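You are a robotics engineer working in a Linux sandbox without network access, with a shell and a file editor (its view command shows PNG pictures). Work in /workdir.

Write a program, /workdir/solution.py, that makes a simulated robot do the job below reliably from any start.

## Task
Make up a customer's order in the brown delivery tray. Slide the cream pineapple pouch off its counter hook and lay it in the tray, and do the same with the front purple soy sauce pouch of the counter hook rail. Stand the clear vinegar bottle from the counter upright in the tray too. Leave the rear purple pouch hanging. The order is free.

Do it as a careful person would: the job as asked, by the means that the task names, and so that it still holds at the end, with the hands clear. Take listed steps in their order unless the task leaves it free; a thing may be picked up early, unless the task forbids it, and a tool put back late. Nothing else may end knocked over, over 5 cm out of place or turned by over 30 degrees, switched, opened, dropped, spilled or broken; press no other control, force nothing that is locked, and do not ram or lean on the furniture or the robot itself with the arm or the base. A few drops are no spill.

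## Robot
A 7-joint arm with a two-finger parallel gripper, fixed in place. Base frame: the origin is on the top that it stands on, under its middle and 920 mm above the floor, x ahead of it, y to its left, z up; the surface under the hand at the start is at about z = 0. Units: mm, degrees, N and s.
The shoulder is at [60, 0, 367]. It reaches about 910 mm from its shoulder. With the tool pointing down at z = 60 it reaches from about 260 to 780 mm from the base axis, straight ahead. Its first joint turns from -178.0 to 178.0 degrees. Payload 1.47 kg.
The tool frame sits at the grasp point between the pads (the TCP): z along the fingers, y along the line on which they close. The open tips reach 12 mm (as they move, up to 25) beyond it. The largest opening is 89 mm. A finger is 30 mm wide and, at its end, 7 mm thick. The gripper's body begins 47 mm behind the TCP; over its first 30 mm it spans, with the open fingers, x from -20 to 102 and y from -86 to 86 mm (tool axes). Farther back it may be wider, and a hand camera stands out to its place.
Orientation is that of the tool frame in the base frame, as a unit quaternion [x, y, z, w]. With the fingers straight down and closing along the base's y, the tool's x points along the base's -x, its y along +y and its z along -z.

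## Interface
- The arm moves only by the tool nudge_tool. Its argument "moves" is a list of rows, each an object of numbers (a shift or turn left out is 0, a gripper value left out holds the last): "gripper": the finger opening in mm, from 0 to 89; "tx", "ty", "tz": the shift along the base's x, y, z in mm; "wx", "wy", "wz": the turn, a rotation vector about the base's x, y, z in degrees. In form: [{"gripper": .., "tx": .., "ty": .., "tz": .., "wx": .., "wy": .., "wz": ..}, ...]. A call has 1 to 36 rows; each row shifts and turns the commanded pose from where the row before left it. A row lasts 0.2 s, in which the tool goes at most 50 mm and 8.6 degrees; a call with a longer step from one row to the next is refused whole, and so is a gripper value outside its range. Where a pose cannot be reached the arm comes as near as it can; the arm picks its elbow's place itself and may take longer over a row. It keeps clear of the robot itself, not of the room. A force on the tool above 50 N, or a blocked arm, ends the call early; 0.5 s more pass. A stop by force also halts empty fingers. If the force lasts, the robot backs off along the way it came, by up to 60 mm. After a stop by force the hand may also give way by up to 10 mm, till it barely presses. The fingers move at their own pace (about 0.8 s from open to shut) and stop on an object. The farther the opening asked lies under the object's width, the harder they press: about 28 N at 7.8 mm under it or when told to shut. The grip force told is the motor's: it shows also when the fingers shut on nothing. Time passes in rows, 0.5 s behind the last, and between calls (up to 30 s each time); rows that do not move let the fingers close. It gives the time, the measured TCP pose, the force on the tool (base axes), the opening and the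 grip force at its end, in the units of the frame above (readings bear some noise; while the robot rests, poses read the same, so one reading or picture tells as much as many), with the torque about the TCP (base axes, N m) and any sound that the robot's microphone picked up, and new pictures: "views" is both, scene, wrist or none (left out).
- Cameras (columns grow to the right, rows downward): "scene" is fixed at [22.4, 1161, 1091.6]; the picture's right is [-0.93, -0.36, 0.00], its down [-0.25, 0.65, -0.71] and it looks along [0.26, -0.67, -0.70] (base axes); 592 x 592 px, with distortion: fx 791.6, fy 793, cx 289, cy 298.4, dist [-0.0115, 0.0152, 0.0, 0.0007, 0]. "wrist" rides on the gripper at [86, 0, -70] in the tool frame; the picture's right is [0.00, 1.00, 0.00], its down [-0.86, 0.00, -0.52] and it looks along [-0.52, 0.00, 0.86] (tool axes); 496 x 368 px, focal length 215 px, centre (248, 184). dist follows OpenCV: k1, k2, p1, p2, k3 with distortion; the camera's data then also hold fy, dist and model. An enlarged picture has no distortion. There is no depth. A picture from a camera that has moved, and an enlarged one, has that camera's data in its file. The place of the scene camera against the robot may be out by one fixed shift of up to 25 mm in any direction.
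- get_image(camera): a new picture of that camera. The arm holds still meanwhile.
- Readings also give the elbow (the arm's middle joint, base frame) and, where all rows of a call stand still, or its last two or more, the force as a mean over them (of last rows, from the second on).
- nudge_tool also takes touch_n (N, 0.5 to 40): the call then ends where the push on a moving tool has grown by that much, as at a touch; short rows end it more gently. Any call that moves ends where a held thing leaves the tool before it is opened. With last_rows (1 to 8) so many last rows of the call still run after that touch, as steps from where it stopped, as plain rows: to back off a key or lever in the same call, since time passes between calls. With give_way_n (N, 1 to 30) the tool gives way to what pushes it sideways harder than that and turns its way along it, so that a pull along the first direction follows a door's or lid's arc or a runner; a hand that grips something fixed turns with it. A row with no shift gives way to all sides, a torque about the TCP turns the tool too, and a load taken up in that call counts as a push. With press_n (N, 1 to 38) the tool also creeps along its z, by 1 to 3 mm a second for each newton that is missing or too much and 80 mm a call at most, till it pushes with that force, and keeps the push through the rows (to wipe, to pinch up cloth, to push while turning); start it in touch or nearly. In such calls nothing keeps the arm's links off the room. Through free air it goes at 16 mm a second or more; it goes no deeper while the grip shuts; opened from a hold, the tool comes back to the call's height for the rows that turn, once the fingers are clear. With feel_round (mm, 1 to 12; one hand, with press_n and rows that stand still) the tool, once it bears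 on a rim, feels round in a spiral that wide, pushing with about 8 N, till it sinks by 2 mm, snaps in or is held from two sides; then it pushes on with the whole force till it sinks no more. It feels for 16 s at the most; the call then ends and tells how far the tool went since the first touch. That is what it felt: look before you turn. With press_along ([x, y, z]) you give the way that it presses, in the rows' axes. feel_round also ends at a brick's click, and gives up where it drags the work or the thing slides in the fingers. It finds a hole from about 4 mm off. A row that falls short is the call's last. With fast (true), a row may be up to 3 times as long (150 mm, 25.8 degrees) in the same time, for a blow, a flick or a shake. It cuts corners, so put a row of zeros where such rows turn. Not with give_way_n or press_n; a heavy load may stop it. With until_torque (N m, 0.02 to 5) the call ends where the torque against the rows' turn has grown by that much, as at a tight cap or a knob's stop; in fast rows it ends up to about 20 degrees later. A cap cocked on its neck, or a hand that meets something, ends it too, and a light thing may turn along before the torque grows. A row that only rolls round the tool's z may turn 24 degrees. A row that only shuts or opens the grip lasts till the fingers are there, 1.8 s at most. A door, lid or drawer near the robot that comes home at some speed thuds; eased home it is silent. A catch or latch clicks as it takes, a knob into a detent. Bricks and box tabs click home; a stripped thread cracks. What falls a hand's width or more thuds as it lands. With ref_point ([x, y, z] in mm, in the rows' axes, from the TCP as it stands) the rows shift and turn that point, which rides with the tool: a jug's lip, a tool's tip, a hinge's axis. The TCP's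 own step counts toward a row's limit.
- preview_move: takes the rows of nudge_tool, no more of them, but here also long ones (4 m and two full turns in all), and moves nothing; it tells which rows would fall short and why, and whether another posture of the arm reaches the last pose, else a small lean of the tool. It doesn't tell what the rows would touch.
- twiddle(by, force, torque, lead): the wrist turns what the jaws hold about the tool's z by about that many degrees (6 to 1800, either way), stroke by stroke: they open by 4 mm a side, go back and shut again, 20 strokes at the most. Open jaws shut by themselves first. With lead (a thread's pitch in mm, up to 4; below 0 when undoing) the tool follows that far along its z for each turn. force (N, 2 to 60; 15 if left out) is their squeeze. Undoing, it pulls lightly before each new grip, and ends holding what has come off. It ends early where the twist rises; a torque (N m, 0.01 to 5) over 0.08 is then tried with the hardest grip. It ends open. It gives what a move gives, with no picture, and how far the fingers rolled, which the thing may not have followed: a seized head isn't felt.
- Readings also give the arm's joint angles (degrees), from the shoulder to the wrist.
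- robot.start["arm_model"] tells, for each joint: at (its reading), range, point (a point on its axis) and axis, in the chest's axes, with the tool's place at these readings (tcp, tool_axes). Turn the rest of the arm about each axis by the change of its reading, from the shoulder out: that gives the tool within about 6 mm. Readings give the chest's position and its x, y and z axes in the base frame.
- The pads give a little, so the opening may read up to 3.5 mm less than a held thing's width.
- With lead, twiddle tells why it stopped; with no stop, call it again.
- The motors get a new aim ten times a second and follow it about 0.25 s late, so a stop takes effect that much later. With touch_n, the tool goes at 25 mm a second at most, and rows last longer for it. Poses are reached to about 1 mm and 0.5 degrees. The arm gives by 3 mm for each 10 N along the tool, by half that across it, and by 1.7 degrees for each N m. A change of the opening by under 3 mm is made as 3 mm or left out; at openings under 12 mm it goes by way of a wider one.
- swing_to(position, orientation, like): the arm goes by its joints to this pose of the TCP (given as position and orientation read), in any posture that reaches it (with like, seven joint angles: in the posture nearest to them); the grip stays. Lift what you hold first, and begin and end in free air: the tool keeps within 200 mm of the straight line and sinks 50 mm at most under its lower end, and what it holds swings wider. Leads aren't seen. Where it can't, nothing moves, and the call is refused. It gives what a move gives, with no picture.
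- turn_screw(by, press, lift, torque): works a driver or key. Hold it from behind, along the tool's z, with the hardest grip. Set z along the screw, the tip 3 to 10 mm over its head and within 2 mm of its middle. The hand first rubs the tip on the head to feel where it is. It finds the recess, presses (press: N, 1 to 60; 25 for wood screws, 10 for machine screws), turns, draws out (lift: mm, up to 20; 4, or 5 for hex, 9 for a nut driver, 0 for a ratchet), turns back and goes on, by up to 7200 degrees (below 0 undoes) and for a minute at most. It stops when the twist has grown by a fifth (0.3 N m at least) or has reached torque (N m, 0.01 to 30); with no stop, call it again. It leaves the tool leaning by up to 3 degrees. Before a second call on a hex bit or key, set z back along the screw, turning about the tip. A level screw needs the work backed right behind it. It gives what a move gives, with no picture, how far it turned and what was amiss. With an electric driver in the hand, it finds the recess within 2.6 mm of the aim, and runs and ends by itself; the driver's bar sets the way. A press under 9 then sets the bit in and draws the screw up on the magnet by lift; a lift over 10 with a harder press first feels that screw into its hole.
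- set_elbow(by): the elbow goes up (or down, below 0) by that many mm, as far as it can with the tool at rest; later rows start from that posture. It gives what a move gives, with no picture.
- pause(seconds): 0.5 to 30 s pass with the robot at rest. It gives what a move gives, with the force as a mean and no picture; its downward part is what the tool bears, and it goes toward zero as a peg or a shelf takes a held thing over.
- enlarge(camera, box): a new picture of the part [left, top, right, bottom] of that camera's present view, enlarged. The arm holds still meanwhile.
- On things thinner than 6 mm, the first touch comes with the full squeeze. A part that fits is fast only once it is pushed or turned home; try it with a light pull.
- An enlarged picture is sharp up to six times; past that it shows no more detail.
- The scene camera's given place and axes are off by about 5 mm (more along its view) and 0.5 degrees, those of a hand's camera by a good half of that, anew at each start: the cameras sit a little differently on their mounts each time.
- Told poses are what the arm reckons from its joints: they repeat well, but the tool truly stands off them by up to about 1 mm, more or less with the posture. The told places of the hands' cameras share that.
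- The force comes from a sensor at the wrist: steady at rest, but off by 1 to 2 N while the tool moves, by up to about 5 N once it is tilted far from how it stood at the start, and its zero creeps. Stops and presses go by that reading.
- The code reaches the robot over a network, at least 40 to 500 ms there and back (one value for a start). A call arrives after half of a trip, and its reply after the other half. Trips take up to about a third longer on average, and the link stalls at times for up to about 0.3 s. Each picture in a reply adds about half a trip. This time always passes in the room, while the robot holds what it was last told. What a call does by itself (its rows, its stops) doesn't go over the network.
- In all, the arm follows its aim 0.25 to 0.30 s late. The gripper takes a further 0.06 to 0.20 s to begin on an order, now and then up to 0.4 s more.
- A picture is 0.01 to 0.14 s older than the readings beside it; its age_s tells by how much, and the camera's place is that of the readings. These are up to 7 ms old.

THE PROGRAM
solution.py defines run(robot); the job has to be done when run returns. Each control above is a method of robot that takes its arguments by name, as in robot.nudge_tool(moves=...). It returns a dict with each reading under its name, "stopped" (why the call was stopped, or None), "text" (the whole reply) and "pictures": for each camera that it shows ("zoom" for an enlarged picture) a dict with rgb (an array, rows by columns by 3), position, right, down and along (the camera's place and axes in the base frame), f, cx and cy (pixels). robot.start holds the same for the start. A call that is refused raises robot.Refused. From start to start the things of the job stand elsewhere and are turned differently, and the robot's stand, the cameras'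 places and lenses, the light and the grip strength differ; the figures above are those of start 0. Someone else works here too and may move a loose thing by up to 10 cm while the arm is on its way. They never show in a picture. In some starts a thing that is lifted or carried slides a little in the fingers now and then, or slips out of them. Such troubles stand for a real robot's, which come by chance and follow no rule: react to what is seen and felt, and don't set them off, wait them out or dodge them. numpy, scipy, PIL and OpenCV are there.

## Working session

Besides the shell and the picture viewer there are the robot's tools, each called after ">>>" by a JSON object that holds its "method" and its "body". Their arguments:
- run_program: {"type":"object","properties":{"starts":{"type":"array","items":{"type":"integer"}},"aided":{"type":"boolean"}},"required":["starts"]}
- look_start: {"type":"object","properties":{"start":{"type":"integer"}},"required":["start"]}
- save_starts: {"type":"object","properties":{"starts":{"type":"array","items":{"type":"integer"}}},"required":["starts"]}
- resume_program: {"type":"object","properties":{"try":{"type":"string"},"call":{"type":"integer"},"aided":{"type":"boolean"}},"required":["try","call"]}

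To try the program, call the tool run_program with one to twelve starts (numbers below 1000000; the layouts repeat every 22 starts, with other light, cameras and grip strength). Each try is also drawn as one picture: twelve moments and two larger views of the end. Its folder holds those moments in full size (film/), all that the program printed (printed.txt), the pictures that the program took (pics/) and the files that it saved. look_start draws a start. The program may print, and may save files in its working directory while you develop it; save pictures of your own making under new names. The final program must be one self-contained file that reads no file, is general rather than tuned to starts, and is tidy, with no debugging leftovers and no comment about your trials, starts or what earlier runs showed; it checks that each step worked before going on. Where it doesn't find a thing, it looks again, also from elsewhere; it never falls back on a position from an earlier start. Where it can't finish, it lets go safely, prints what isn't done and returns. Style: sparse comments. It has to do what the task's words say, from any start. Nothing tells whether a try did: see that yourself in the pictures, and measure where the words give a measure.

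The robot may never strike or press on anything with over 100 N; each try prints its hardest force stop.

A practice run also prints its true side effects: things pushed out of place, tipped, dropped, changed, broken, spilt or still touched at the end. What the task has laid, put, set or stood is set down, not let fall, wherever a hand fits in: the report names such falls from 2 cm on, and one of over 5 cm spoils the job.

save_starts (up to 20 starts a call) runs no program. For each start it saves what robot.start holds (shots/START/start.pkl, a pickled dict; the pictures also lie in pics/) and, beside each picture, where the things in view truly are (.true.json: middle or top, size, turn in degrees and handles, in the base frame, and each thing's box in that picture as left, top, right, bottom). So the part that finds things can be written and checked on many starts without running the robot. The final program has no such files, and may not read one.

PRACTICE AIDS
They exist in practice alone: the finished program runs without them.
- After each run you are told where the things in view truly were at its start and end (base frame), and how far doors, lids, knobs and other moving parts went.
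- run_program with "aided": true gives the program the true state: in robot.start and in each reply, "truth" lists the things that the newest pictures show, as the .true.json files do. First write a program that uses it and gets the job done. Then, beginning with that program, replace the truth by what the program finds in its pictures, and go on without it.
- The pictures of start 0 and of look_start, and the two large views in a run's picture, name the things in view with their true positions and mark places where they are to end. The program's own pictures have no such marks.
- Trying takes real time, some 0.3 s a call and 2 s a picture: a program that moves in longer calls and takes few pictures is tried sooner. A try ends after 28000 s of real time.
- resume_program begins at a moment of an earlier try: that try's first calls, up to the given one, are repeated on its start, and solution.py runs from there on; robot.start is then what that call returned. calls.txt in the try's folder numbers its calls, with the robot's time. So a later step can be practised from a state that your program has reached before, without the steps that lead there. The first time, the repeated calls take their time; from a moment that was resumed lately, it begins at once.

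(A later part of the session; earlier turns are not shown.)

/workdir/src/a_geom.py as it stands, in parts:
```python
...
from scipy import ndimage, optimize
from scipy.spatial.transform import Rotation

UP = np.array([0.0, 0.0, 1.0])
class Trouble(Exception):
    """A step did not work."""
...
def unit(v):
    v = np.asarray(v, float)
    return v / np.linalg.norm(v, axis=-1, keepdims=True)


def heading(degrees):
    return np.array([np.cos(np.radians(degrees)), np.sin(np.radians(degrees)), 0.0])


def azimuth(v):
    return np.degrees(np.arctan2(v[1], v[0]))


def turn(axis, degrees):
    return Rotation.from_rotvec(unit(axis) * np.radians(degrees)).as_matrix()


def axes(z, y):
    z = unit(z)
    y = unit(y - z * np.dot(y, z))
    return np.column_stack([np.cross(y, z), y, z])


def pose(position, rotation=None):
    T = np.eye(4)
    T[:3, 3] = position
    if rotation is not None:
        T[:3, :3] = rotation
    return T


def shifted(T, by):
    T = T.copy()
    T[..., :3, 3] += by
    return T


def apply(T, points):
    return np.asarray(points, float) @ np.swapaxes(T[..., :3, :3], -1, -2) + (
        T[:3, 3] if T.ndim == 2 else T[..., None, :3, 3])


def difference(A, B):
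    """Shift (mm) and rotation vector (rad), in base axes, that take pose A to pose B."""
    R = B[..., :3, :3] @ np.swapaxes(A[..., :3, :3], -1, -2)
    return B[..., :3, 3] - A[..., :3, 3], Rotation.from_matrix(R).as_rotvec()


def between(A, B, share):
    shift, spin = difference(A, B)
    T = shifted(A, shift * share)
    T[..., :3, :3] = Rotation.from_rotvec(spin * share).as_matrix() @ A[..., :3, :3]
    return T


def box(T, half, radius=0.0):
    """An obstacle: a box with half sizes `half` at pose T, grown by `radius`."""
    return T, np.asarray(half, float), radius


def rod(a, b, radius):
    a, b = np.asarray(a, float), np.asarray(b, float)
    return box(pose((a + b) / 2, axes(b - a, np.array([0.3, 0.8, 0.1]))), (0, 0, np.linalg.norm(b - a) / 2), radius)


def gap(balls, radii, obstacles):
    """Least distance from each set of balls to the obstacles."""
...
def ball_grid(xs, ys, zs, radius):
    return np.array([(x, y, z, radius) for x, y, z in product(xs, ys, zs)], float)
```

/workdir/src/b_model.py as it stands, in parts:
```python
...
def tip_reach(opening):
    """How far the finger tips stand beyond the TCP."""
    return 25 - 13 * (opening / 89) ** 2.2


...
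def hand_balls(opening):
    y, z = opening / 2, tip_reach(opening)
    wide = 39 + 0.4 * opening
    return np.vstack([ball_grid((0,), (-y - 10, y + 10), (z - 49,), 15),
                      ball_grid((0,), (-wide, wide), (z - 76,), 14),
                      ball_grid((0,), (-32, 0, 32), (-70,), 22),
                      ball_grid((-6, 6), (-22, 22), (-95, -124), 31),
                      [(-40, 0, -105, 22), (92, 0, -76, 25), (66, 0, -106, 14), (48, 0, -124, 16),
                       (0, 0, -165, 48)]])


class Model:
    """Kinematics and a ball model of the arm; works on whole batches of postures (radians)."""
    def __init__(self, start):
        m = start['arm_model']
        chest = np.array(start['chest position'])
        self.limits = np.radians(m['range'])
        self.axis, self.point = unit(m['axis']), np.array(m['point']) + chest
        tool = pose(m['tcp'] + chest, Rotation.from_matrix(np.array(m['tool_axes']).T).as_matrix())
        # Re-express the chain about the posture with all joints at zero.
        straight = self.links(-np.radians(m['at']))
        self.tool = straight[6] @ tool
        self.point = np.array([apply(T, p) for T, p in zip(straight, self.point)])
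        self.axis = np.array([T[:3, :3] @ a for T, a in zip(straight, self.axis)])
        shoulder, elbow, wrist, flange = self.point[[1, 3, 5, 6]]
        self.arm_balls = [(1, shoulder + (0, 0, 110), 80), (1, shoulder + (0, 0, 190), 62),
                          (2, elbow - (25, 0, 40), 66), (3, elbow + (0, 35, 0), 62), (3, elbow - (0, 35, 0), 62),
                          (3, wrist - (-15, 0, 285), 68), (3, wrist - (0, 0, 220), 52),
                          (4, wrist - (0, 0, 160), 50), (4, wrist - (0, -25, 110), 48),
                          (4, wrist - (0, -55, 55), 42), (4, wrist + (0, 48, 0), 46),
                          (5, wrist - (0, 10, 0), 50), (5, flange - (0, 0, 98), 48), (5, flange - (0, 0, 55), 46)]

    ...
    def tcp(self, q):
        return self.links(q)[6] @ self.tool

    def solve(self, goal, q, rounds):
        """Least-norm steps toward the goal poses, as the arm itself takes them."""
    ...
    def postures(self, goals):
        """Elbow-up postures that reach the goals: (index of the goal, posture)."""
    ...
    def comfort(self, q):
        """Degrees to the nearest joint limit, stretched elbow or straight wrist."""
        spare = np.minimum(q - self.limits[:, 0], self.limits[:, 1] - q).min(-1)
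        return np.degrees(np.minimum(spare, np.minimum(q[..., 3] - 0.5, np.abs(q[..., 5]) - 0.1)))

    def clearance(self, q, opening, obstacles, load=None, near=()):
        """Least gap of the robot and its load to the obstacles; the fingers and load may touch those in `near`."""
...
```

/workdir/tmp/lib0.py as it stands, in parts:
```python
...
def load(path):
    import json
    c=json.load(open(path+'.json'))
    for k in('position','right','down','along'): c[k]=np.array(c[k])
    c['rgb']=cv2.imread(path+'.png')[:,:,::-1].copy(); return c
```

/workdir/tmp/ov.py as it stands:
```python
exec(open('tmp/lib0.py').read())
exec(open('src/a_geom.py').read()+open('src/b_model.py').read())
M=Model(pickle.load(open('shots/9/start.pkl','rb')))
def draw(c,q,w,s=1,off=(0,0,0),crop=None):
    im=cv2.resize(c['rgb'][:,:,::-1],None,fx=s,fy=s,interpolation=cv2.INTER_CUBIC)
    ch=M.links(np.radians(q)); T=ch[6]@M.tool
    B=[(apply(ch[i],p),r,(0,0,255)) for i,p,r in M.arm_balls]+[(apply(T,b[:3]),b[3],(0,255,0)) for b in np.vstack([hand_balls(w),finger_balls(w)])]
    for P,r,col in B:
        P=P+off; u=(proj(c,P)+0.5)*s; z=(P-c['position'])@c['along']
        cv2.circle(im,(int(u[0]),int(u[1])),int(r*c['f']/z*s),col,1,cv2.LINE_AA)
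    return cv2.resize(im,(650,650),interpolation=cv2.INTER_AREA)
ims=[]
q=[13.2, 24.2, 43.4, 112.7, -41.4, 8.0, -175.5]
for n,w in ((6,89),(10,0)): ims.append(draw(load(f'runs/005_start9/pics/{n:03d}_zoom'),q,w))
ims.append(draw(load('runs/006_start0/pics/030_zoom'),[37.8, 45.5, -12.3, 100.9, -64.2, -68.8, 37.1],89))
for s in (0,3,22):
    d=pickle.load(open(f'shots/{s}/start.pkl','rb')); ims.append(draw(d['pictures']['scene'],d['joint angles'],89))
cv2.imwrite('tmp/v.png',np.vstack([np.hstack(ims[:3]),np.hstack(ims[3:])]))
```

View /workdir/tmp/v.png

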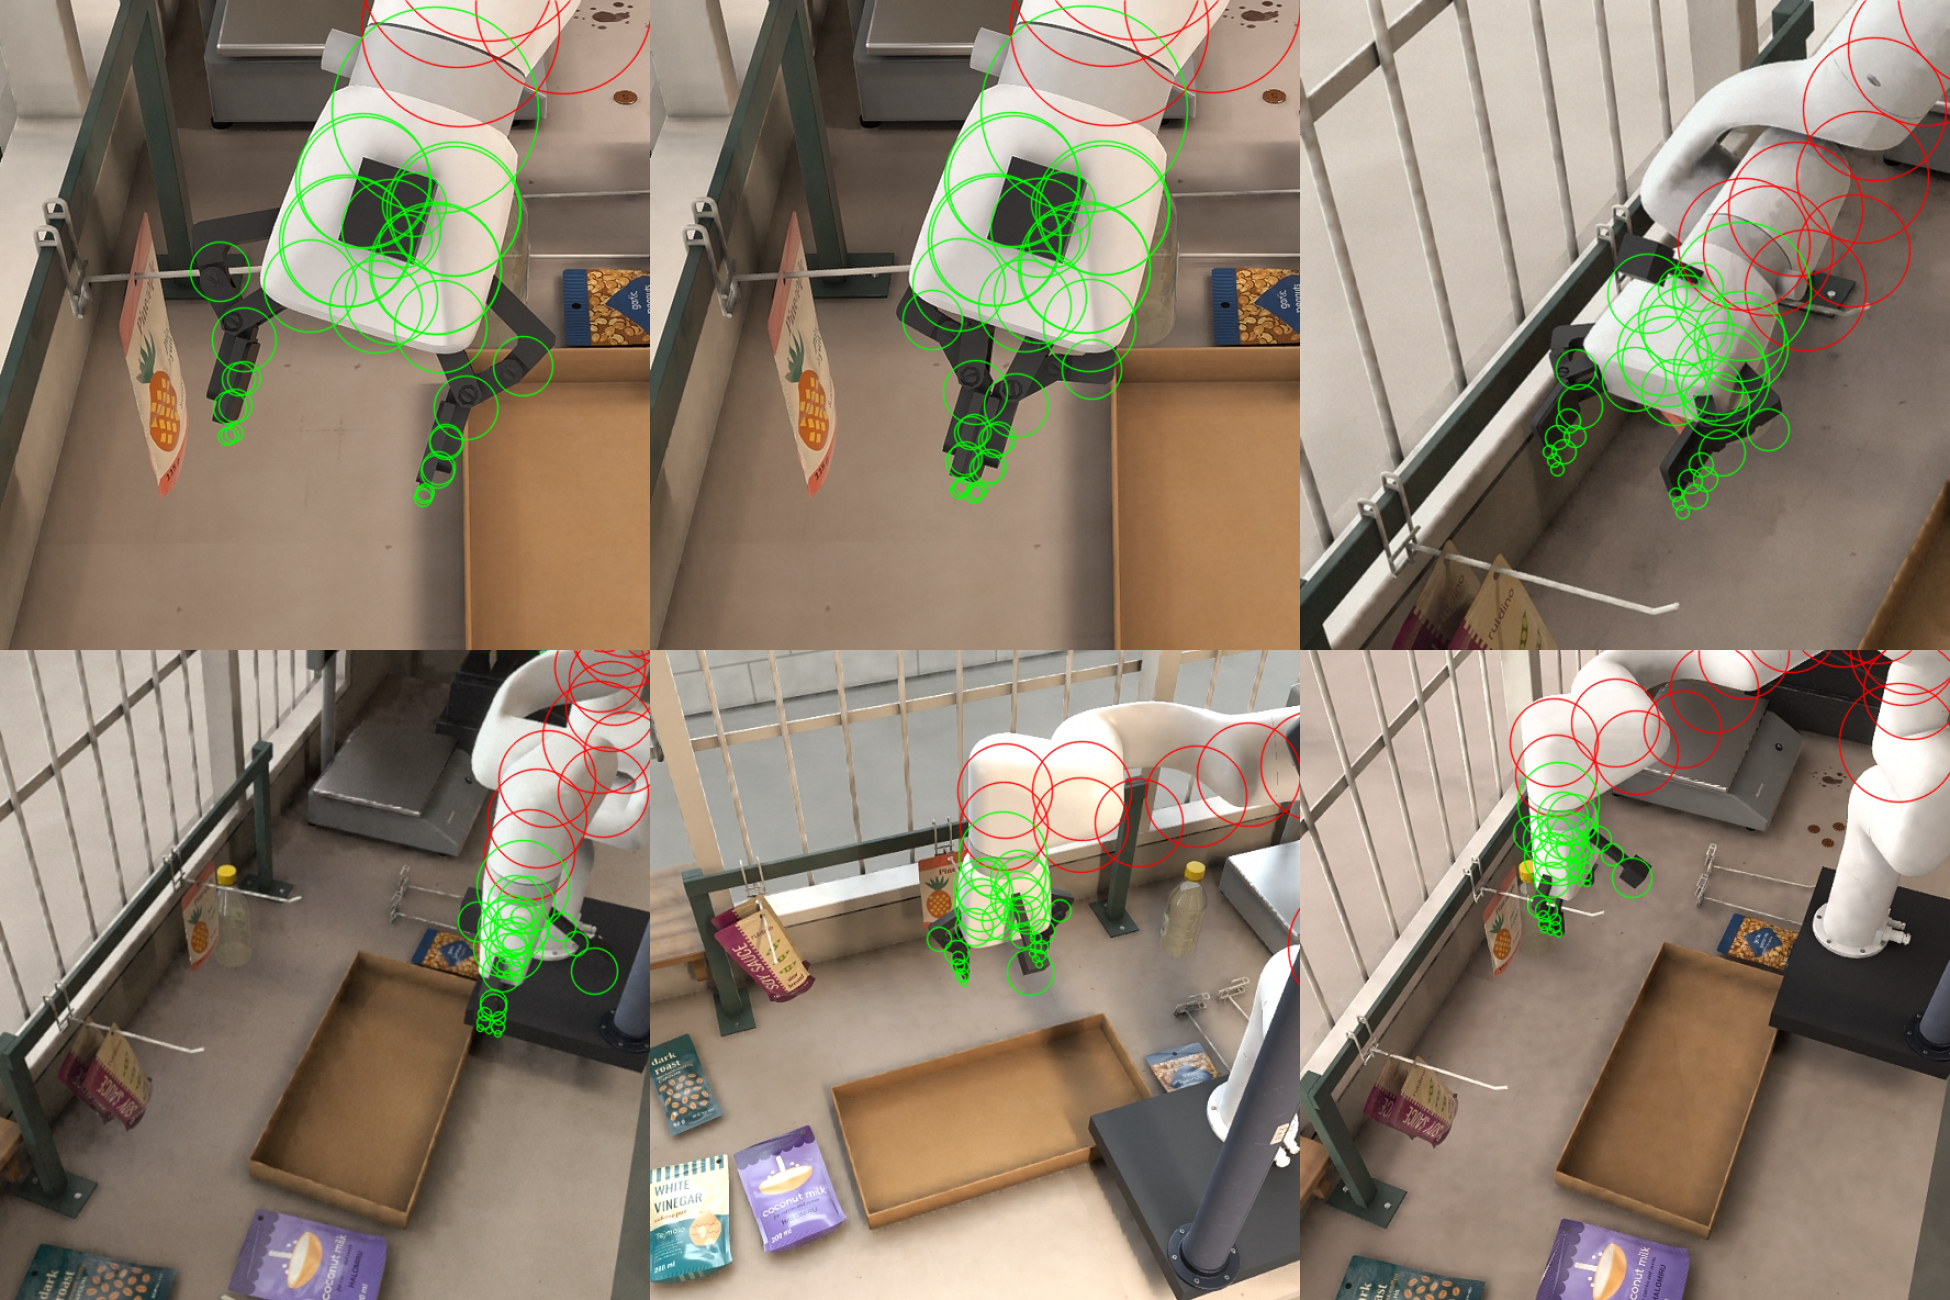

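```bash
cd /workdir && python3 - <<'E'
s=open('src/b_model.py').read()
s=s.replace("""(4, wrist - (0, 0, 160), 50), (4, wrist - (0, -25, 110), 48),
                          (4, wrist - (0, -55, 55), 42), (4, wrist + (0, 48, 0), 46),
                          (5, wrist - (0, 10, 0), 50),""","""(4, wrist - (0, 0, 160), 50), (4, wrist - (0, 30, 118), 48),
                          (4, wrist - (0, 62, 65), 40), (4, wrist - (0, 52, 0), 44),
                          (5, wrist + (0, 8, 0), 50),""")
s=s.replace("""ball_grid((0,), (-wide, wide), (z - 76,), 14),""","""ball_grid((0,), (-wide, wide), (z - 73, z - 85), 14),""")
s=s.replace("""(0, 0, -165, 48)]])""","""(0, 0, -165, 46), (0, -50, -168, 16)]])""")
open('src/b_model.py','w').write(s)
s=open('tmp/ov.py').read()
s=s.replace("for n,w in ((6,89),(10,0)): ims.append(draw(load(f'runs/005_start9/pics/{n:03d}_zoom'),q,w))","""ims.append(draw(load('runs/005_start9/pics/004_scene'),q,89))
c=load('runs/006_start0/pics/000_scene'); import glob; f=sorted(glob.glob('runs/006_start0/film/*')); print(f)
c['rgb']=cv2.resize(cv2.imread(f[11])[:,:,::-1],(592,592)); ims.append(draw(c,[37.8, 45.5, -12.3, 100.9, -64.2, -68.8, 37.1],89))""").replace("(0,3,22)","(4,3,7)")
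open('tmp/ov.py','w').write(s)
E
python3 tmp/ov.py
```

```text
['runs/006_start0/film/00_0s.png', 'runs/006_start0/film/01_5s.png', 'runs/006_start0/film/02_5s.png', 'runs/006_start0/film/03_11s.png', 'runs/006_start0/film/04_11s.png', 'runs/006_start0/film/05_18s.png', 'runs/006_start0/film/06_18s.png', 'runs/006_start0/film/07_24s.png', 'runs/006_start0/film/08_24s.png', 'runs/006_start0/film/09_31s.png', 'runs/006_start0/film/10_31s.png', 'runs/006_start0/film/11_33s.png']
```

View /workdir/tmp/v.png

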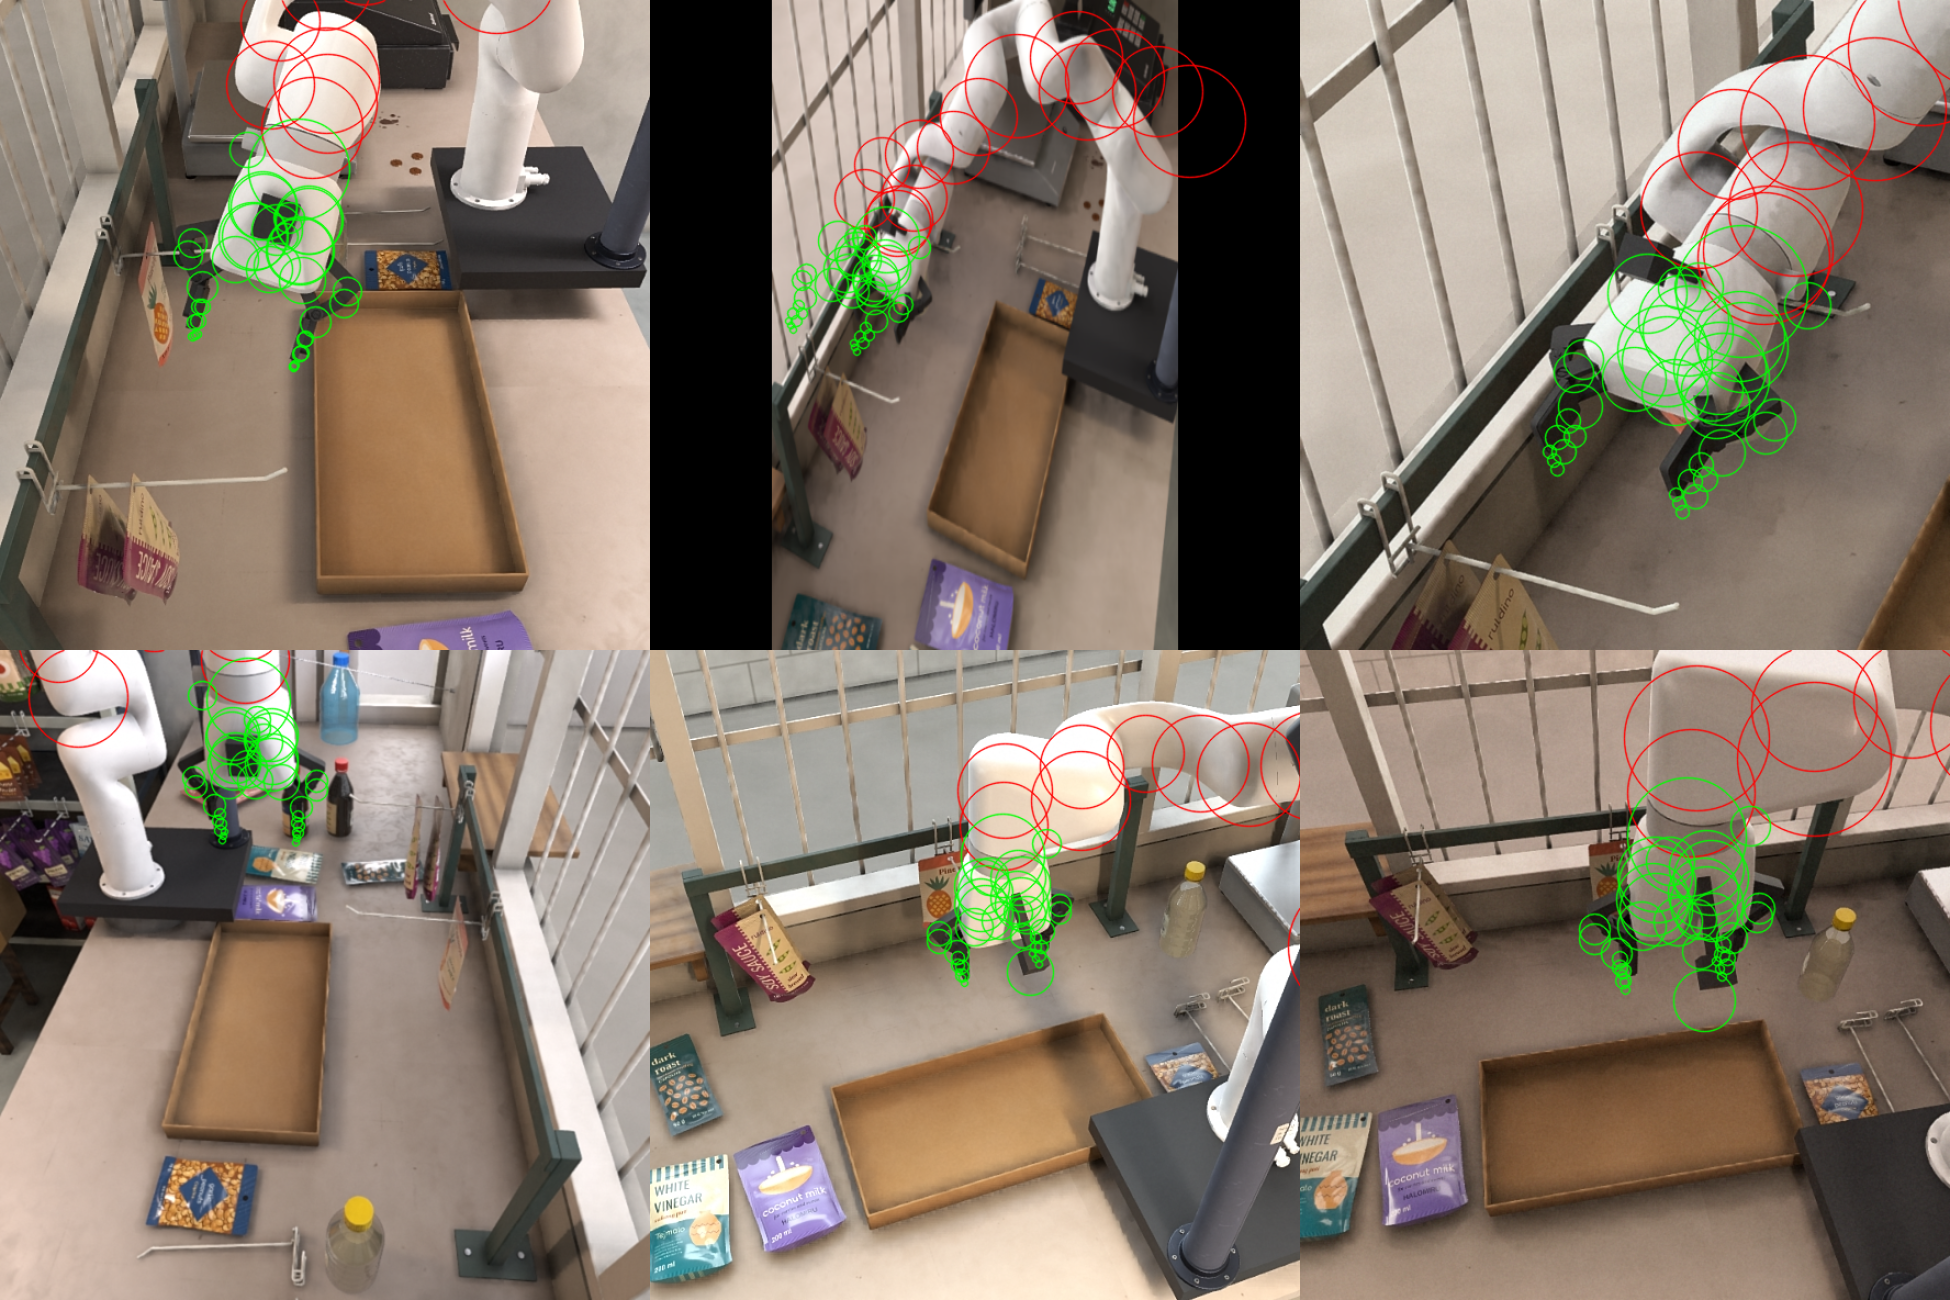

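```bash
cd /workdir && cat > src/c_world.py <<'E'
# ---------------------------------------------------------------- the things and where they are

TRAY_HALF, TRAY_RIM, TRAY_FLOOR = np.array([117.5, 235.0]), 40.0, 4.0
BOTTLE_RADIUS, CAP_MIDDLE, CAP_WIDTH = 34.5, 183.5, 31.0
BAR_LOW, BAR_HIGH, BAR_THICK = 285.0, 315.0, 12.0
WIRE_LENGTH, TIP_LENGTH, TIP_BEND = 172.0, 19.0, 31.0
# Pouch axes: x through it, y across, z toward its top. It hangs rolled about x.
POUCHES = {'soy': dict(half=np.array([13, 43, 92.5]), hole=np.array([0, -35, 85.0]), roll=-18.0),
           'pineapple': dict(half=np.array([11, 52.5, 75]), hole=np.array([0, 0, 68.0]), roll=0.0)}


def pouch_box(name, T):
    half = POUCHES[name]['half']
    return box(T, half - half[0], half[0])


def pouch_balls(name, T):
    thick, wide, high = POUCHES[name]['half']
    balls = ball_grid((0,), np.linspace(8 - wide, wide - 8, 4), np.linspace(8 - high, high - 8, 6), thick)
    return np.column_stack([apply(T, balls[:, :3]), balls[:, 3]])


def bottle_balls(T):
    balls = np.array([(0, 0, z, BOTTLE_RADIUS + 1) for z in (35, 60, 90, 120)]
                     + [(*(26 * heading(a)[:2]), 9, 9) for a in range(0, 360, 45)])
    return np.column_stack([apply(T, balls[:, :3]), balls[:, 3]])


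class World:
    """What is known of the counter. The rail's x points to the window, its y along the bar."""

    def __init__(self):
        self.rail = self.posts = self.tray = self.bottle = None
        self.hooks = {}      # name: root, bend and tip of the wire
        self.hanging = {}    # name: pose
        self.lying = {}
        self.rear = None

    def hang(self, name, hole):
        R = self.rail[:3, :3] @ turn((1, 0, 0), POUCHES[name]['roll'])
        return pose(hole - R @ POUCHES[name]['hole'], R)

    def fixtures(self):
        def block(x, y, z):
            low, high = np.array([x, y, z], float).T
            return box(self.rail @ pose((low + high) / 2), (high - low) / 2)

        a, b = self.posts
        found = [block((-900, 200), (a - 900, b + 900), (-100, 0)), block((72, 300), (a - 900, b + 900), (0, 1500)),
                 block((0, BAR_THICK), (a - 20, b + 20), (BAR_LOW, BAR_HIGH))]
        for y, way in ((a, -1), (b, 1)):
            found.append(block((10, 40), (y - 14, y + 14), (0, BAR_HIGH + 6)))
            # Past the rail's ends the counter isn't surveyed: the arm stays high there.
            beyond = sorted((y + way * 230, y + way * 900))
            found += [block((-720, 72), beyond, (0, 160 if way < 0 else 260)), block((-40, 72), beyond, (0, 600))]
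        for root, bend, tip in self.hooks.values():
            found += [rod(root, bend, 3), rod(bend, tip, 3), box(pose(root + 12 * UP, self.rail[:3, :3]), (8, 17, 35))]
        return found

    def rim(self):
        x, y = TRAY_HALF - 3
        return ([box(self.tray @ pose((s * x, 0, TRAY_RIM / 2)), (3, y, TRAY_RIM / 2)) for s in (-1, 1)]
                + [box(self.tray @ pose((0, s * y, TRAY_RIM / 2)), (x, 3, TRAY_RIM / 2)) for s in (-1, 1)]
                + [box(self.tray, (x, y, TRAY_FLOOR))])

    def thing(self, name):
        if name == 'bottle' and self.bottle is not None:
            return [rod(apply(self.bottle, 30 * UP), apply(self.bottle, 122 * UP), BOTTLE_RADIUS),
                    rod(apply(self.bottle, 150 * UP), apply(self.bottle, 180 * UP), 17)]
        if name == 'rear' and self.rear is not None:
            return [pouch_box('soy', self.rear)]
        return [pouch_box(name, place[name]) for place in (self.hanging, self.lying) if name in place]

    def obstacles(self, *but):
        things = [b for name in ('bottle', 'rear', *POUCHES) if name not in but for b in self.thing(name)]
        return self.fixtures() + self.rim() + things

    def in_tray(self, points):
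        """How far the points lie inside the tray's walls."""
        local = apply(np.linalg.inv(self.tray), points)
        return (TRAY_HALF - 6 - np.abs(local[..., :2])).min(-1)


E
cat > src/d_plan.py <<'E'
# ---------------------------------------------------------------- planning

class Leg:
    """A straight piece of motion: where it ends for each candidate, and what it has to keep clear of."""

    def __init__(self, ends, opening, obstacles, near=(), load=None, margin=4.0):
        self.ends, self.opening, self.margin = np.asarray(ends), opening, margin
        self.obstacles, self.near, self.load = obstacles, near, load


class Batch:
    """Candidate motions; those that can't be reached or would hit something drop out."""

    def __init__(self, model, index, q):
        self.model, self.index, self.q = model, index, q
        self.marks = np.zeros((len(q), 0, 7))
        self.spare, self.ease = np.full(len(q), 30.0), np.full(len(q), 25.0)

    def keep(self, which):
        for name in ('index', 'q', 'marks', 'spare', 'ease'):
            setattr(self, name, getattr(self, name)[which])

    def mark(self):
        self.marks = np.concatenate([self.marks, self.q[:, None]], 1)
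        return self

    def back_to(self, mark):
        self.q = self.marks[:, mark]
        return self

    def run(self, *legs):
        for leg in legs:
            if not len(self.q):
                break
            shift, spin = difference(self.model.tcp(self.q), leg.ends[self.index])
            steps = int(max(np.linalg.norm(shift, axis=1).max() / 35, np.linalg.norm(spin, axis=1).max() / 0.17)) + 1
            for left in range(steps, 0, -1):
                goal = between(self.model.tcp(self.q), leg.ends[self.index], 1 / left)
                q, reached = self.model.solve(goal, self.q, 3)
                reached &= np.abs(q - self.q).max(1) < 0.5
                self.q = q
                spare = self.model.clearance(q, leg.opening, leg.obstacles, leg.load, leg.near) - leg.margin
                self.spare, self.ease = np.minimum(self.spare, spare), np.minimum(self.ease, self.model.comfort(q))
                self.keep(reached & (self.spare > 0) & (self.ease > 3))
                if not len(self.q):
                    break
        return self

    def ranked(self, costs, q_now, mark):
        """Order of the candidates, counting tight places and the way from the present posture to a mark."""
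        way = np.degrees(np.abs(self.marks[:, mark] - q_now)) @ (1, 1, 1, 1, 0.6, 0.6, 0.3)
        return np.argsort(costs[self.index] + 0.03 * way + 120 / (self.spare + 4) + 100 / (self.ease + 2))


def candidates(model, leg):
    """All postures that reach the leg's ends without a collision."""
    hand = hand_balls(leg.opening)
    free = np.flatnonzero(gap(apply(leg.ends, hand[:, :3]), hand[:, 3], [*leg.obstacles, *leg.near]) > leg.margin)
    if not len(free):
        return Batch(model, free, np.zeros((0, 7)))
    index, q = model.postures(leg.ends[free])
    return Batch(model, free[index], q).run(leg)


def route(model, start, goal, opening, obstacles, load=None):
    """Postures that lead from start to goal by straight joint moves clear of the obstacles, or None."""
    rng = np.random.default_rng(0)
    ends = np.array([start, goal])
    at_ends = model.clearance(ends, opening, obstacles, load)
    mixed = np.r_[np.zeros(20), np.ones(20), rng.random(60)][:, None]
    seeds = start + (goal - start) * mixed
    aims = model.tcp(seeds)
    aims = shifted(aims, rng.normal(0, 70, (100, 3)) + UP * rng.uniform(0, 250, (100, 1)))
    vias = model.solve(aims, seeds, 5)[0]
    nodes = np.vstack([ends, vias[model.clearance(vias, opening, obstacles, load) > 35]])
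    length = np.linalg.norm((nodes[:, None] - nodes) * (1, 1, 1, 1, 0.6, 0.6, 0.3), axis=-1) + 0.15
    cleared = set()
    for _ in range(250):
        distance, before = csgraph.dijkstra(length, indices=0, return_predecessors=True)
        if not np.isfinite(distance[1]):
            break
        path = [1]
        while path[0] != 0:
            path.insert(0, before[path[0]])
        for a, b in zip(path, path[1:]):
            if (a, b) in cleared:
                continue
            qs = np.linspace(nodes[a], nodes[b], int(np.abs(nodes[b] - nodes[a]).max() / 0.035) + 2)
            away = np.linalg.norm(model.tcp(qs)[:, None, :3, 3] - model.tcp(ends)[:, :3, 3], axis=-1)
            needed = np.minimum(25, (at_ends - 2 + 0.12 * away).min(1))
            if (model.clearance(qs, opening, obstacles, load) < needed).any():
                length[a, b] = length[b, a] = 0
                break
            cleared.add((a, b))
        else:
            return nodes[path[1:]]
    return None


def first_routed(model, batch, costs, q_now, mark, opening, obstacles, load=None):
    """The best candidate to whose marked posture a way leads: (its number, the way)."""
    if len(batch.q):
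        for k in batch.ranked(costs, q_now, mark)[:12]:
            way = route(model, q_now, batch.marks[k, mark], opening, obstacles, load)
            if way is not None:
                return batch.index[k], way
    raise Trouble('no free way for the arm')


def backed(T, distance):
    return shifted(T, -distance * T[..., :3, 2])


def slide_path(world, name, grip):
    """Tool poses that lead the pouch's hole along the wire and over its tip, squaring the pouch on the way."""
    root, bend, tip = world.hooks[name]
    hole = apply(world.hanging[name], POUCHES[name]['hole'])
    out, ramp = unit(bend - root), unit(tip - bend)
    closing = grip[:3, 1] * np.sign(grip[:3, 1] @ world.rail[:3, 0])
    square = Rotation.from_rotvec(np.cross(closing, world.rail[:3, 0])).as_matrix()
    held = shifted(grip, -hole)
    run = (bend - hole) @ out
    stations = [hole + out * min(25, run / 3), hole + out * (run - 8), hole + out * run + ramp * (TIP_LENGTH + 6)]
    stations.append(stations[-1] + 30 * out)
    return [pose(p + 1.5 * UP, square if k else np.eye(3)) @ held for k, p in enumerate(stations)]


def plan_pouch_grip(model, world, name, q_now, opening):
    """A pinch on the pouch's faces, from one side, that leaves room to slide it off."""
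    T, half = world.hanging[name], POUCHES[name]['half']
    hole, inward = apply(T, POUCHES[name]['hole']), world.rail[:3, 0]
    grips, costs = [], []
    for side, pitch, twist, height, flip in product((-1, 1), range(-20, 51, 10), (0, 7, 14, 21), (5, 20, 35), (-1, 1)):
        z = T[:3, :3] @ (0, -side * np.cos(np.radians(pitch)), -np.sin(np.radians(pitch)))
        tips = apply(T, (0, side * (half[1] - 30), height))
        about_hole = pose(hole, turn(np.cross(z, inward), twist)) @ pose(-hole)
        grips.append(about_hole @ pose(tips - tip_reach(10) * z, axes(z, flip * inward)))
        costs.append(0.5 * twist + 0.006 * pitch ** 2 + 0.15 * abs(height - 20))
    grips, costs = np.array(grips), np.array(costs)
    rest, near = world.obstacles(name, 'rear'), world.thing('rear')
    batch = candidates(model, Leg(grips, POUCH_OPENING, rest, near)).mark()
    batch.run(Leg(backed(grips, 80), POUCH_OPENING, rest, near)).mark().back_to(0)
    slides = np.array([slide_path(world, name, grip) for grip in grips])
    batch.run(*(Leg(slides[:, k], 20, rest, near) for k in range(slides.shape[1])))
    i, way = first_routed(model, batch, costs, q_now, 1, opening, world.obstacles())
    return grips[i], way


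def plan_lay(model, world, name, held, q_now):
    """Where to lay a pouch, which is at `held` in the tool: (tool pose, pose to withdraw to, flat pose, way)."""
    half = POUCHES[name]['half']
    corners = np.array([(0, y * half[1], z * half[2]) for y, z in product((-1, 1), repeat=2)])
    side = np.sign(held[2, 1])
    load = pouch_balls(name, held)
    others = [b for other in ('bottle', *POUCHES) if other != name for b in world.thing(other)]
    home = unit((world.tray[:3, 3] - model.point[0]) * (1, 1, 0))
    flats = np.array([world.tray @ pose((x, y, TRAY_FLOOR + half[0]), turn(UP, yaw) @ turn((0, 1, 0), 90 * face))
                      for x, y, yaw, face in product(range(-45, 46, 15), range(-165, 166, 30), range(0, 360, 15), (-1, 1))])
    outline = pouch_balls(name, np.eye(4))
    room = np.minimum(world.in_tray(apply(flats, corners)).min(1), gap(apply(flats, outline[:, :3]), outline[:, 3], others))
    flats, room = flats[room > 10], room[room > 10]
    wish = 60 / np.minimum(room, 35) - 0.03 * (flats[:, :3, 3] @ home)
    best = np.argsort(wish + np.random.default_rng(0).uniform(0, 8, len(wish)))[:260]
    lays, outs, costs, chosen = [], [], [], []
    for k, slope in product(best, (26, 34, 42)):
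        flat = flats[k]
        downhill, edge = side * flat[:3, 1], apply(flat, (0, side * half[1], 0))
        edge[2] = TRAY_FLOOR + 3
        tilt = turn(np.cross(UP, downhill), slope)
        lay = pose(edge - tilt @ downhill * half[1], tilt @ flat[:3, :3]) @ np.linalg.inv(held)
        lays.append(lay)
        outs.append(shifted(lay, -48 * unit(lay[:3, 2] * (1, 1, 0)) + 10 * UP))
        costs.append(wish[k] + 0.3 * slope)
        chosen.append(flat)
    if not lays:
        raise Trouble('no room in the tray')
    lays, outs = np.array(lays), np.array(outs)
    everything = world.obstacles(name)
    batch = candidates(model, Leg(lays, LAY_OPENING, everything)).mark()
    batch.run(Leg(shifted(lays, 75 * UP), 20, everything)).mark().back_to(0)
    batch.run(Leg(outs, LAY_OPENING, everything), Leg(shifted(outs, 90 * UP), LAY_OPENING, everything))
    i, way = first_routed(model, batch, np.array(costs), q_now, 1, 20, everything, load)
    return lays[i], outs[i], chosen[i], way


def plan_carry(model, world, held, q):
    """A low, level way for the bottle into a corner of the tray: (cost, tool poses, the bottle's place)."""
    start = model.tcp(q)
    foot = start @ held
    load, everything = bottle_balls(held), world.obstacles('bottle')
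    spots = apply(world.tray, [(x, y, TRAY_FLOOR) for x, y in product((-55, 0, 55), (-172, -86, 0, 86, 172))])
    others = [b for name in POUCHES for b in world.thing(name)]
    spots = spots[gap(spots[:, None] + 12 * UP, BOTTLE_RADIUS + 12, others) > 0]
    wish = -0.06 * np.linalg.norm((spots - model.point[0])[:, :2], axis=1) + 0.08 * spots @ world.rail[:3, 0]
    spots, wish = spots[np.argsort(wish)[:5]], np.sort(wish)[:5]
    pulls = [np.zeros(3)] + [-d * world.rail[:3, :3] @ heading(a) for d in (120, 240) for a in (-50, 0, 50)]
    paths, costs, places = [], [], []
    for (spot, cost), pull, lift, yaw in product(zip(spots, wish), pulls, (12, CARRY_HEIGHT), range(-120, 121, 30)):
        def carried(position, height, angle):
            return pose((*position[:2], height), turn(UP, angle) @ foot[:3, :3]) @ np.linalg.inv(held)

        via = foot[:3, 3] + pull
        paths.append([carried(foot[:3, 3], max(lift, foot[2, 3]), 0), carried(via, lift, 0), carried(via, CARRY_HEIGHT, 0),
                      carried(spot, CARRY_HEIGHT, yaw), carried(spot, TRAY_FLOOR + 8, yaw)])
        length = np.linalg.norm(pull) + np.linalg.norm(spot - via)
        costs.append(cost + 0.01 * length + 0.02 * abs(yaw) + 3 * (lift < CARRY_HEIGHT))
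        places.append(spot)
    if not paths:
        return None
    paths, costs = np.array(paths), np.array(costs)
    batch = Batch(model, np.arange(len(paths)), np.tile(q, (len(paths), 1))).mark()
    batch.run(Leg(paths[:, 0], CAP_WIDTH, everything),
              *(Leg(paths[:, k], CAP_WIDTH, everything, load=load) for k in range(1, 5)))
    batch.run(Leg(backed(paths[:, 4], 70), CAP_OPENING, everything))
    if not len(batch.q):
        return None
    k = batch.ranked(costs, q, 0)[0]
    i = batch.index[k]
    return costs[i] + 120 / (batch.spare[k] + 4), paths[i], places[i]


def cap_grip(foot, R):
    level = np.hypot(*R[:2, 2])
    return pose(foot + (CAP_MIDDLE + 3 * level) * UP - (9 - 4 * level) * R[:, 2], R)


def plan_bottle_grip(model, world, q_now, opening):
    """A grip on the cap, as steep as there is room for, from which the bottle can be carried to the tray."""
    grips, costs = [], []
    for pitch, yaw, flip in product((90, 75, 60, 45, 30, 15), range(0, 360, 15), (-1, 1)):
        z = heading(yaw) * np.cos(np.radians(pitch)) - UP * np.sin(np.radians(pitch))
        grips.append(cap_grip(world.bottle[:3, 3], axes(z, flip * heading(yaw + 90))))
        costs.append(0.08 * (90 - pitch))
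    grips, costs = np.array(grips), np.array(costs)
    rest = world.obstacles('bottle')
    batch = candidates(model, Leg(grips, CAP_OPENING, rest, margin=7)).mark()
    batch.run(Leg(backed(grips, 70), CAP_OPENING, rest, margin=7)).mark().back_to(0)
    batch.run(Leg(shifted(grips, 15 * UP), CAP_WIDTH, rest, margin=7))
    tried = set()
    for k in batch.ranked(costs, q_now, 1) if len(batch.q) else ():
        i = batch.index[k]
        if i in tried:
            continue
        tried.add(i)
        if len(tried) > 25:
            break
        if plan_carry(model, world, np.linalg.inv(grips[i]) @ world.bottle, batch.marks[k, 0]):
            way = route(model, q_now, batch.marks[k, 1], opening, world.obstacles())
            if way is not None:
                return grips[i], way
    raise Trouble('no free way to the bottle')


E
sed -i 's/^from scipy.spatial.transform import Rotation/from scipy.sparse import csgraph\nfrom scipy.spatial.transform import Rotation/' src/a_geom.py
sed -i 's/^class Leg:/POUCH_OPENING, LAY_OPENING, CAP_OPENING = 36.0, 40.0, 60.0\nCARRY_HEIGHT = 54.0\n\n\nclass Leg:/' src/d_plan.py
cat > tmp/truthworld.py <<'E'
def truth_world(things):
    T={t['name']:t for t in things if 'centre' in t}
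    pa=T['pineapple pouch']; yaw=round((pa['yaw']+89)/45)*45
    R=turn(UP,yaw); w=World()
    F=pose(np.array(pa['centre'])*(1,1,0)-R@(544,290,0),R); w.F=F
    w.rail=F@pose((575,0,0)); w.posts=(-50,670); w.tray=F@pose((240,320,0))
    w.bottle=pose(np.array(T['vinegar bottle']['centre'])*(1,1,0))
    for n,y,s,x in (('soy',590,2.3,508),('pineapple',290,3.2,544)):
        root=np.array([572,y,283.]); d=turn((0,1,0),s)@(-1,0,0); bend=root+d*WIRE_LENGTH; tip=bend+turn((0,1,0),TIP_BEND)@d*TIP_LENGTH
        w.hooks[n]=apply(F,[root,bend,tip]); w.hanging[n]=w.hang(n,apply(F,root+d*(572-x)))
        if n=='soy': w.rear=w.hang(n,apply(F,root+d*(572-543)))
    return w
E
cat > tmp/off.py <<'E'
import pickle,json,time,sys
exec(''.join(open(f).read() for f in ('src/a_geom.py','src/b_model.py','src/c_world.py','src/d_plan.py','tmp/truthworld.py')))
np.set_printoptions(precision=0,suppress=True,linewidth=170)
def track(M,q,poses):
    q=q[None]
    for P in poses:
        for left in range(12,0,-1): q,ok=M.solve(between(M.tcp(q),P[None],1/left),q,3)
    return q[0]
def desc(w,T):
    L=np.linalg.inv(w.F)@T; z=L[:3,2]
    return f"p{L[:3,3]} az{azimuth(z):.0f} pitch{np.degrees(np.arcsin(-z[2])):.0f} cam{'up' if L[2,0]>0 else 'dn'}"
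for s in map(int,sys.argv[1:]):
    d=pickle.load(open(f'shots/{s}/start.pkl','rb')); M=Model(d)
    w=truth_world(json.load(open(f'shots/{s}/pics/000_scene.true.json'))['things']); q=np.radians(d['joint angles'])
    try:
        t=time.time(); g,way=plan_bottle_grip(M,w,q,60); q=track(M,way[-1],[g])
        c,path,spot=plan_carry(M,w,np.linalg.inv(g)@w.bottle,q); q=track(M,q,[*path,backed(path[-1],70)]); w.bottle=pose(spot)
        print(s,'bottle',desc(w,g),len(way),'->',desc(w,path[-1]),f'{time.time()-t:.1f}s')
        for n in ('soy','pineapple'):
            t=time.time(); g,way=plan_pouch_grip(M,w,n,q,36); q=track(M,way[-1],[g,*slide_path(w,n,g)]); t1=time.time()-t
            held=np.linalg.inv(g)@w.hanging.pop(n)
            lay,out,flat,way2=plan_lay(M,w,n,held,q); q=track(M,way2[-1],[lay,out,shifted(out,90*UP)]); w.lying[n]=flat
            print('   ',n,desc(w,g),len(way),np.degrees(way[-1]),f'{t1:.1f}s ->',desc(w,lay),len(way2),np.degrees(way2[-1]),f'{time.time()-t-t1:.1f}s')
    except Trouble as e: print(s,'TROUBLE',e)
E
OMP_NUM_THREADS=1 python3 tmp/off.py 0 2 4 13 16 19
```

```text
0 bottle p[571. 141. 189.] az30 pitch30 camdn 3 -> p[185. 487. 201.] az90 pitch30 camdn 1.6s
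    soy p[510. 569. 229.] az74 pitch27 camdn 2 [ 82.  30. -43. 114. 122.  44.  47.] 0.3s -> p[264. 377.  60.] az107 pitch55 camup 3 [ 96.  14. -41. 144.  92.  35. 149.] 0.7s
    pineapple p[538. 243. 222.] az83 pitch-0 camdn 2 [ 32.  48. -47. 123. 106. 119.  25.] 0.4s -> p[258. 224.  67.] az120 pitch41 camdn 1 [ 68.   6. -48. 157.  68.  59. 111.] 0.7s
2 bottle p[482. 126. 192.] az-30 pitch90 camdn 1 -> p[185. 492. 204.] az-18 pitch90 camdn 1.7s
    soy p[510. 569. 229.] az74 pitch27 camup 2 [  84.   43.  -41.   96.  124.   38. -122.] 0.3s -> p[264. 377.  60.] az107 pitch55 camdn 3 [102.  28. -41. 129.  94.  39. -20.] 0.9s
    pineapple p[538. 243. 222.] az83 pitch-0 camdn 2 [ 46.  47. -46. 125. 119. 112.  30.] 0.3s -> p[258. 224.  67.] az120 pitch41 camdn 1 [ 83.  15. -45. 148.  84.  59. 117.] 0.8s
4 bottle p[409. -77. 191.] az-75 pitch60 camdn 1 -> p[187. 150. 203.] az-135 pitch60 camdn 1.4s
    soy p[510. 569. 229.] az74 pitch27 camup 2 [  61.   32.   -3.   99.   61.   84. -141.] 0.4s -> p[244. 305.  60.] az-133 pitch55 camdn 3 [  59.   17.    1.  134.  -48.   50. -117.] 0.6s
4 TROUBLE no free way for the arm
13 bottle p[ 444. -132.  192.] az15 pitch90 camdn 1 -> p[185. 492. 204.] az97 pitch90 camdn 1.7s
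    soy p[509. 569. 229.] az82 pitch28 camdn 2 [ -9.  24.   0. 112. 100.  40.  47.] 0.3s -> p[234. 366.  62.] az123 pitch34 camup 2 [-13.  16.   2. 146.  78.  57. -76.] 1.4s
    pineapple p[538. 243. 222.] az83 pitch-0 camdn 2 [-56.  38.  -5. 116.  84.  96.  25.] 0.3s -> p[258. 224.  67.] az120 pitch41 camdn 1 [-35.   5.   1. 156.  57.  58. 112.] 0.7s
16 bottle p[464. 242. 191.] az75 pitch60 camdn 2 -> p[187. 490. 203.] az135 pitch60 camdn 1.1s
    soy p[509. 569. 229.] az82 pitch28 camdn 1 [ 78.  33. -44. 111. 113.  53.  54.] 0.3s -> p[264. 377.  60.] az105 pitch48 camup 3 [ 93.  15. -42. 146. 101.  41. 138.] 1.0s
    pineapple p[538. 243. 222.] az83 pitch-0 camdn 2 [ 32.  48. -47. 123. 106. 119.  25.] 0.3s -> p[258. 224.  67.] az120 pitch41 camdn 1 [ 68.   6. -48. 157.  68.  59. 111.] 0.7s
19 TROUBLE no free way to the bottle
```

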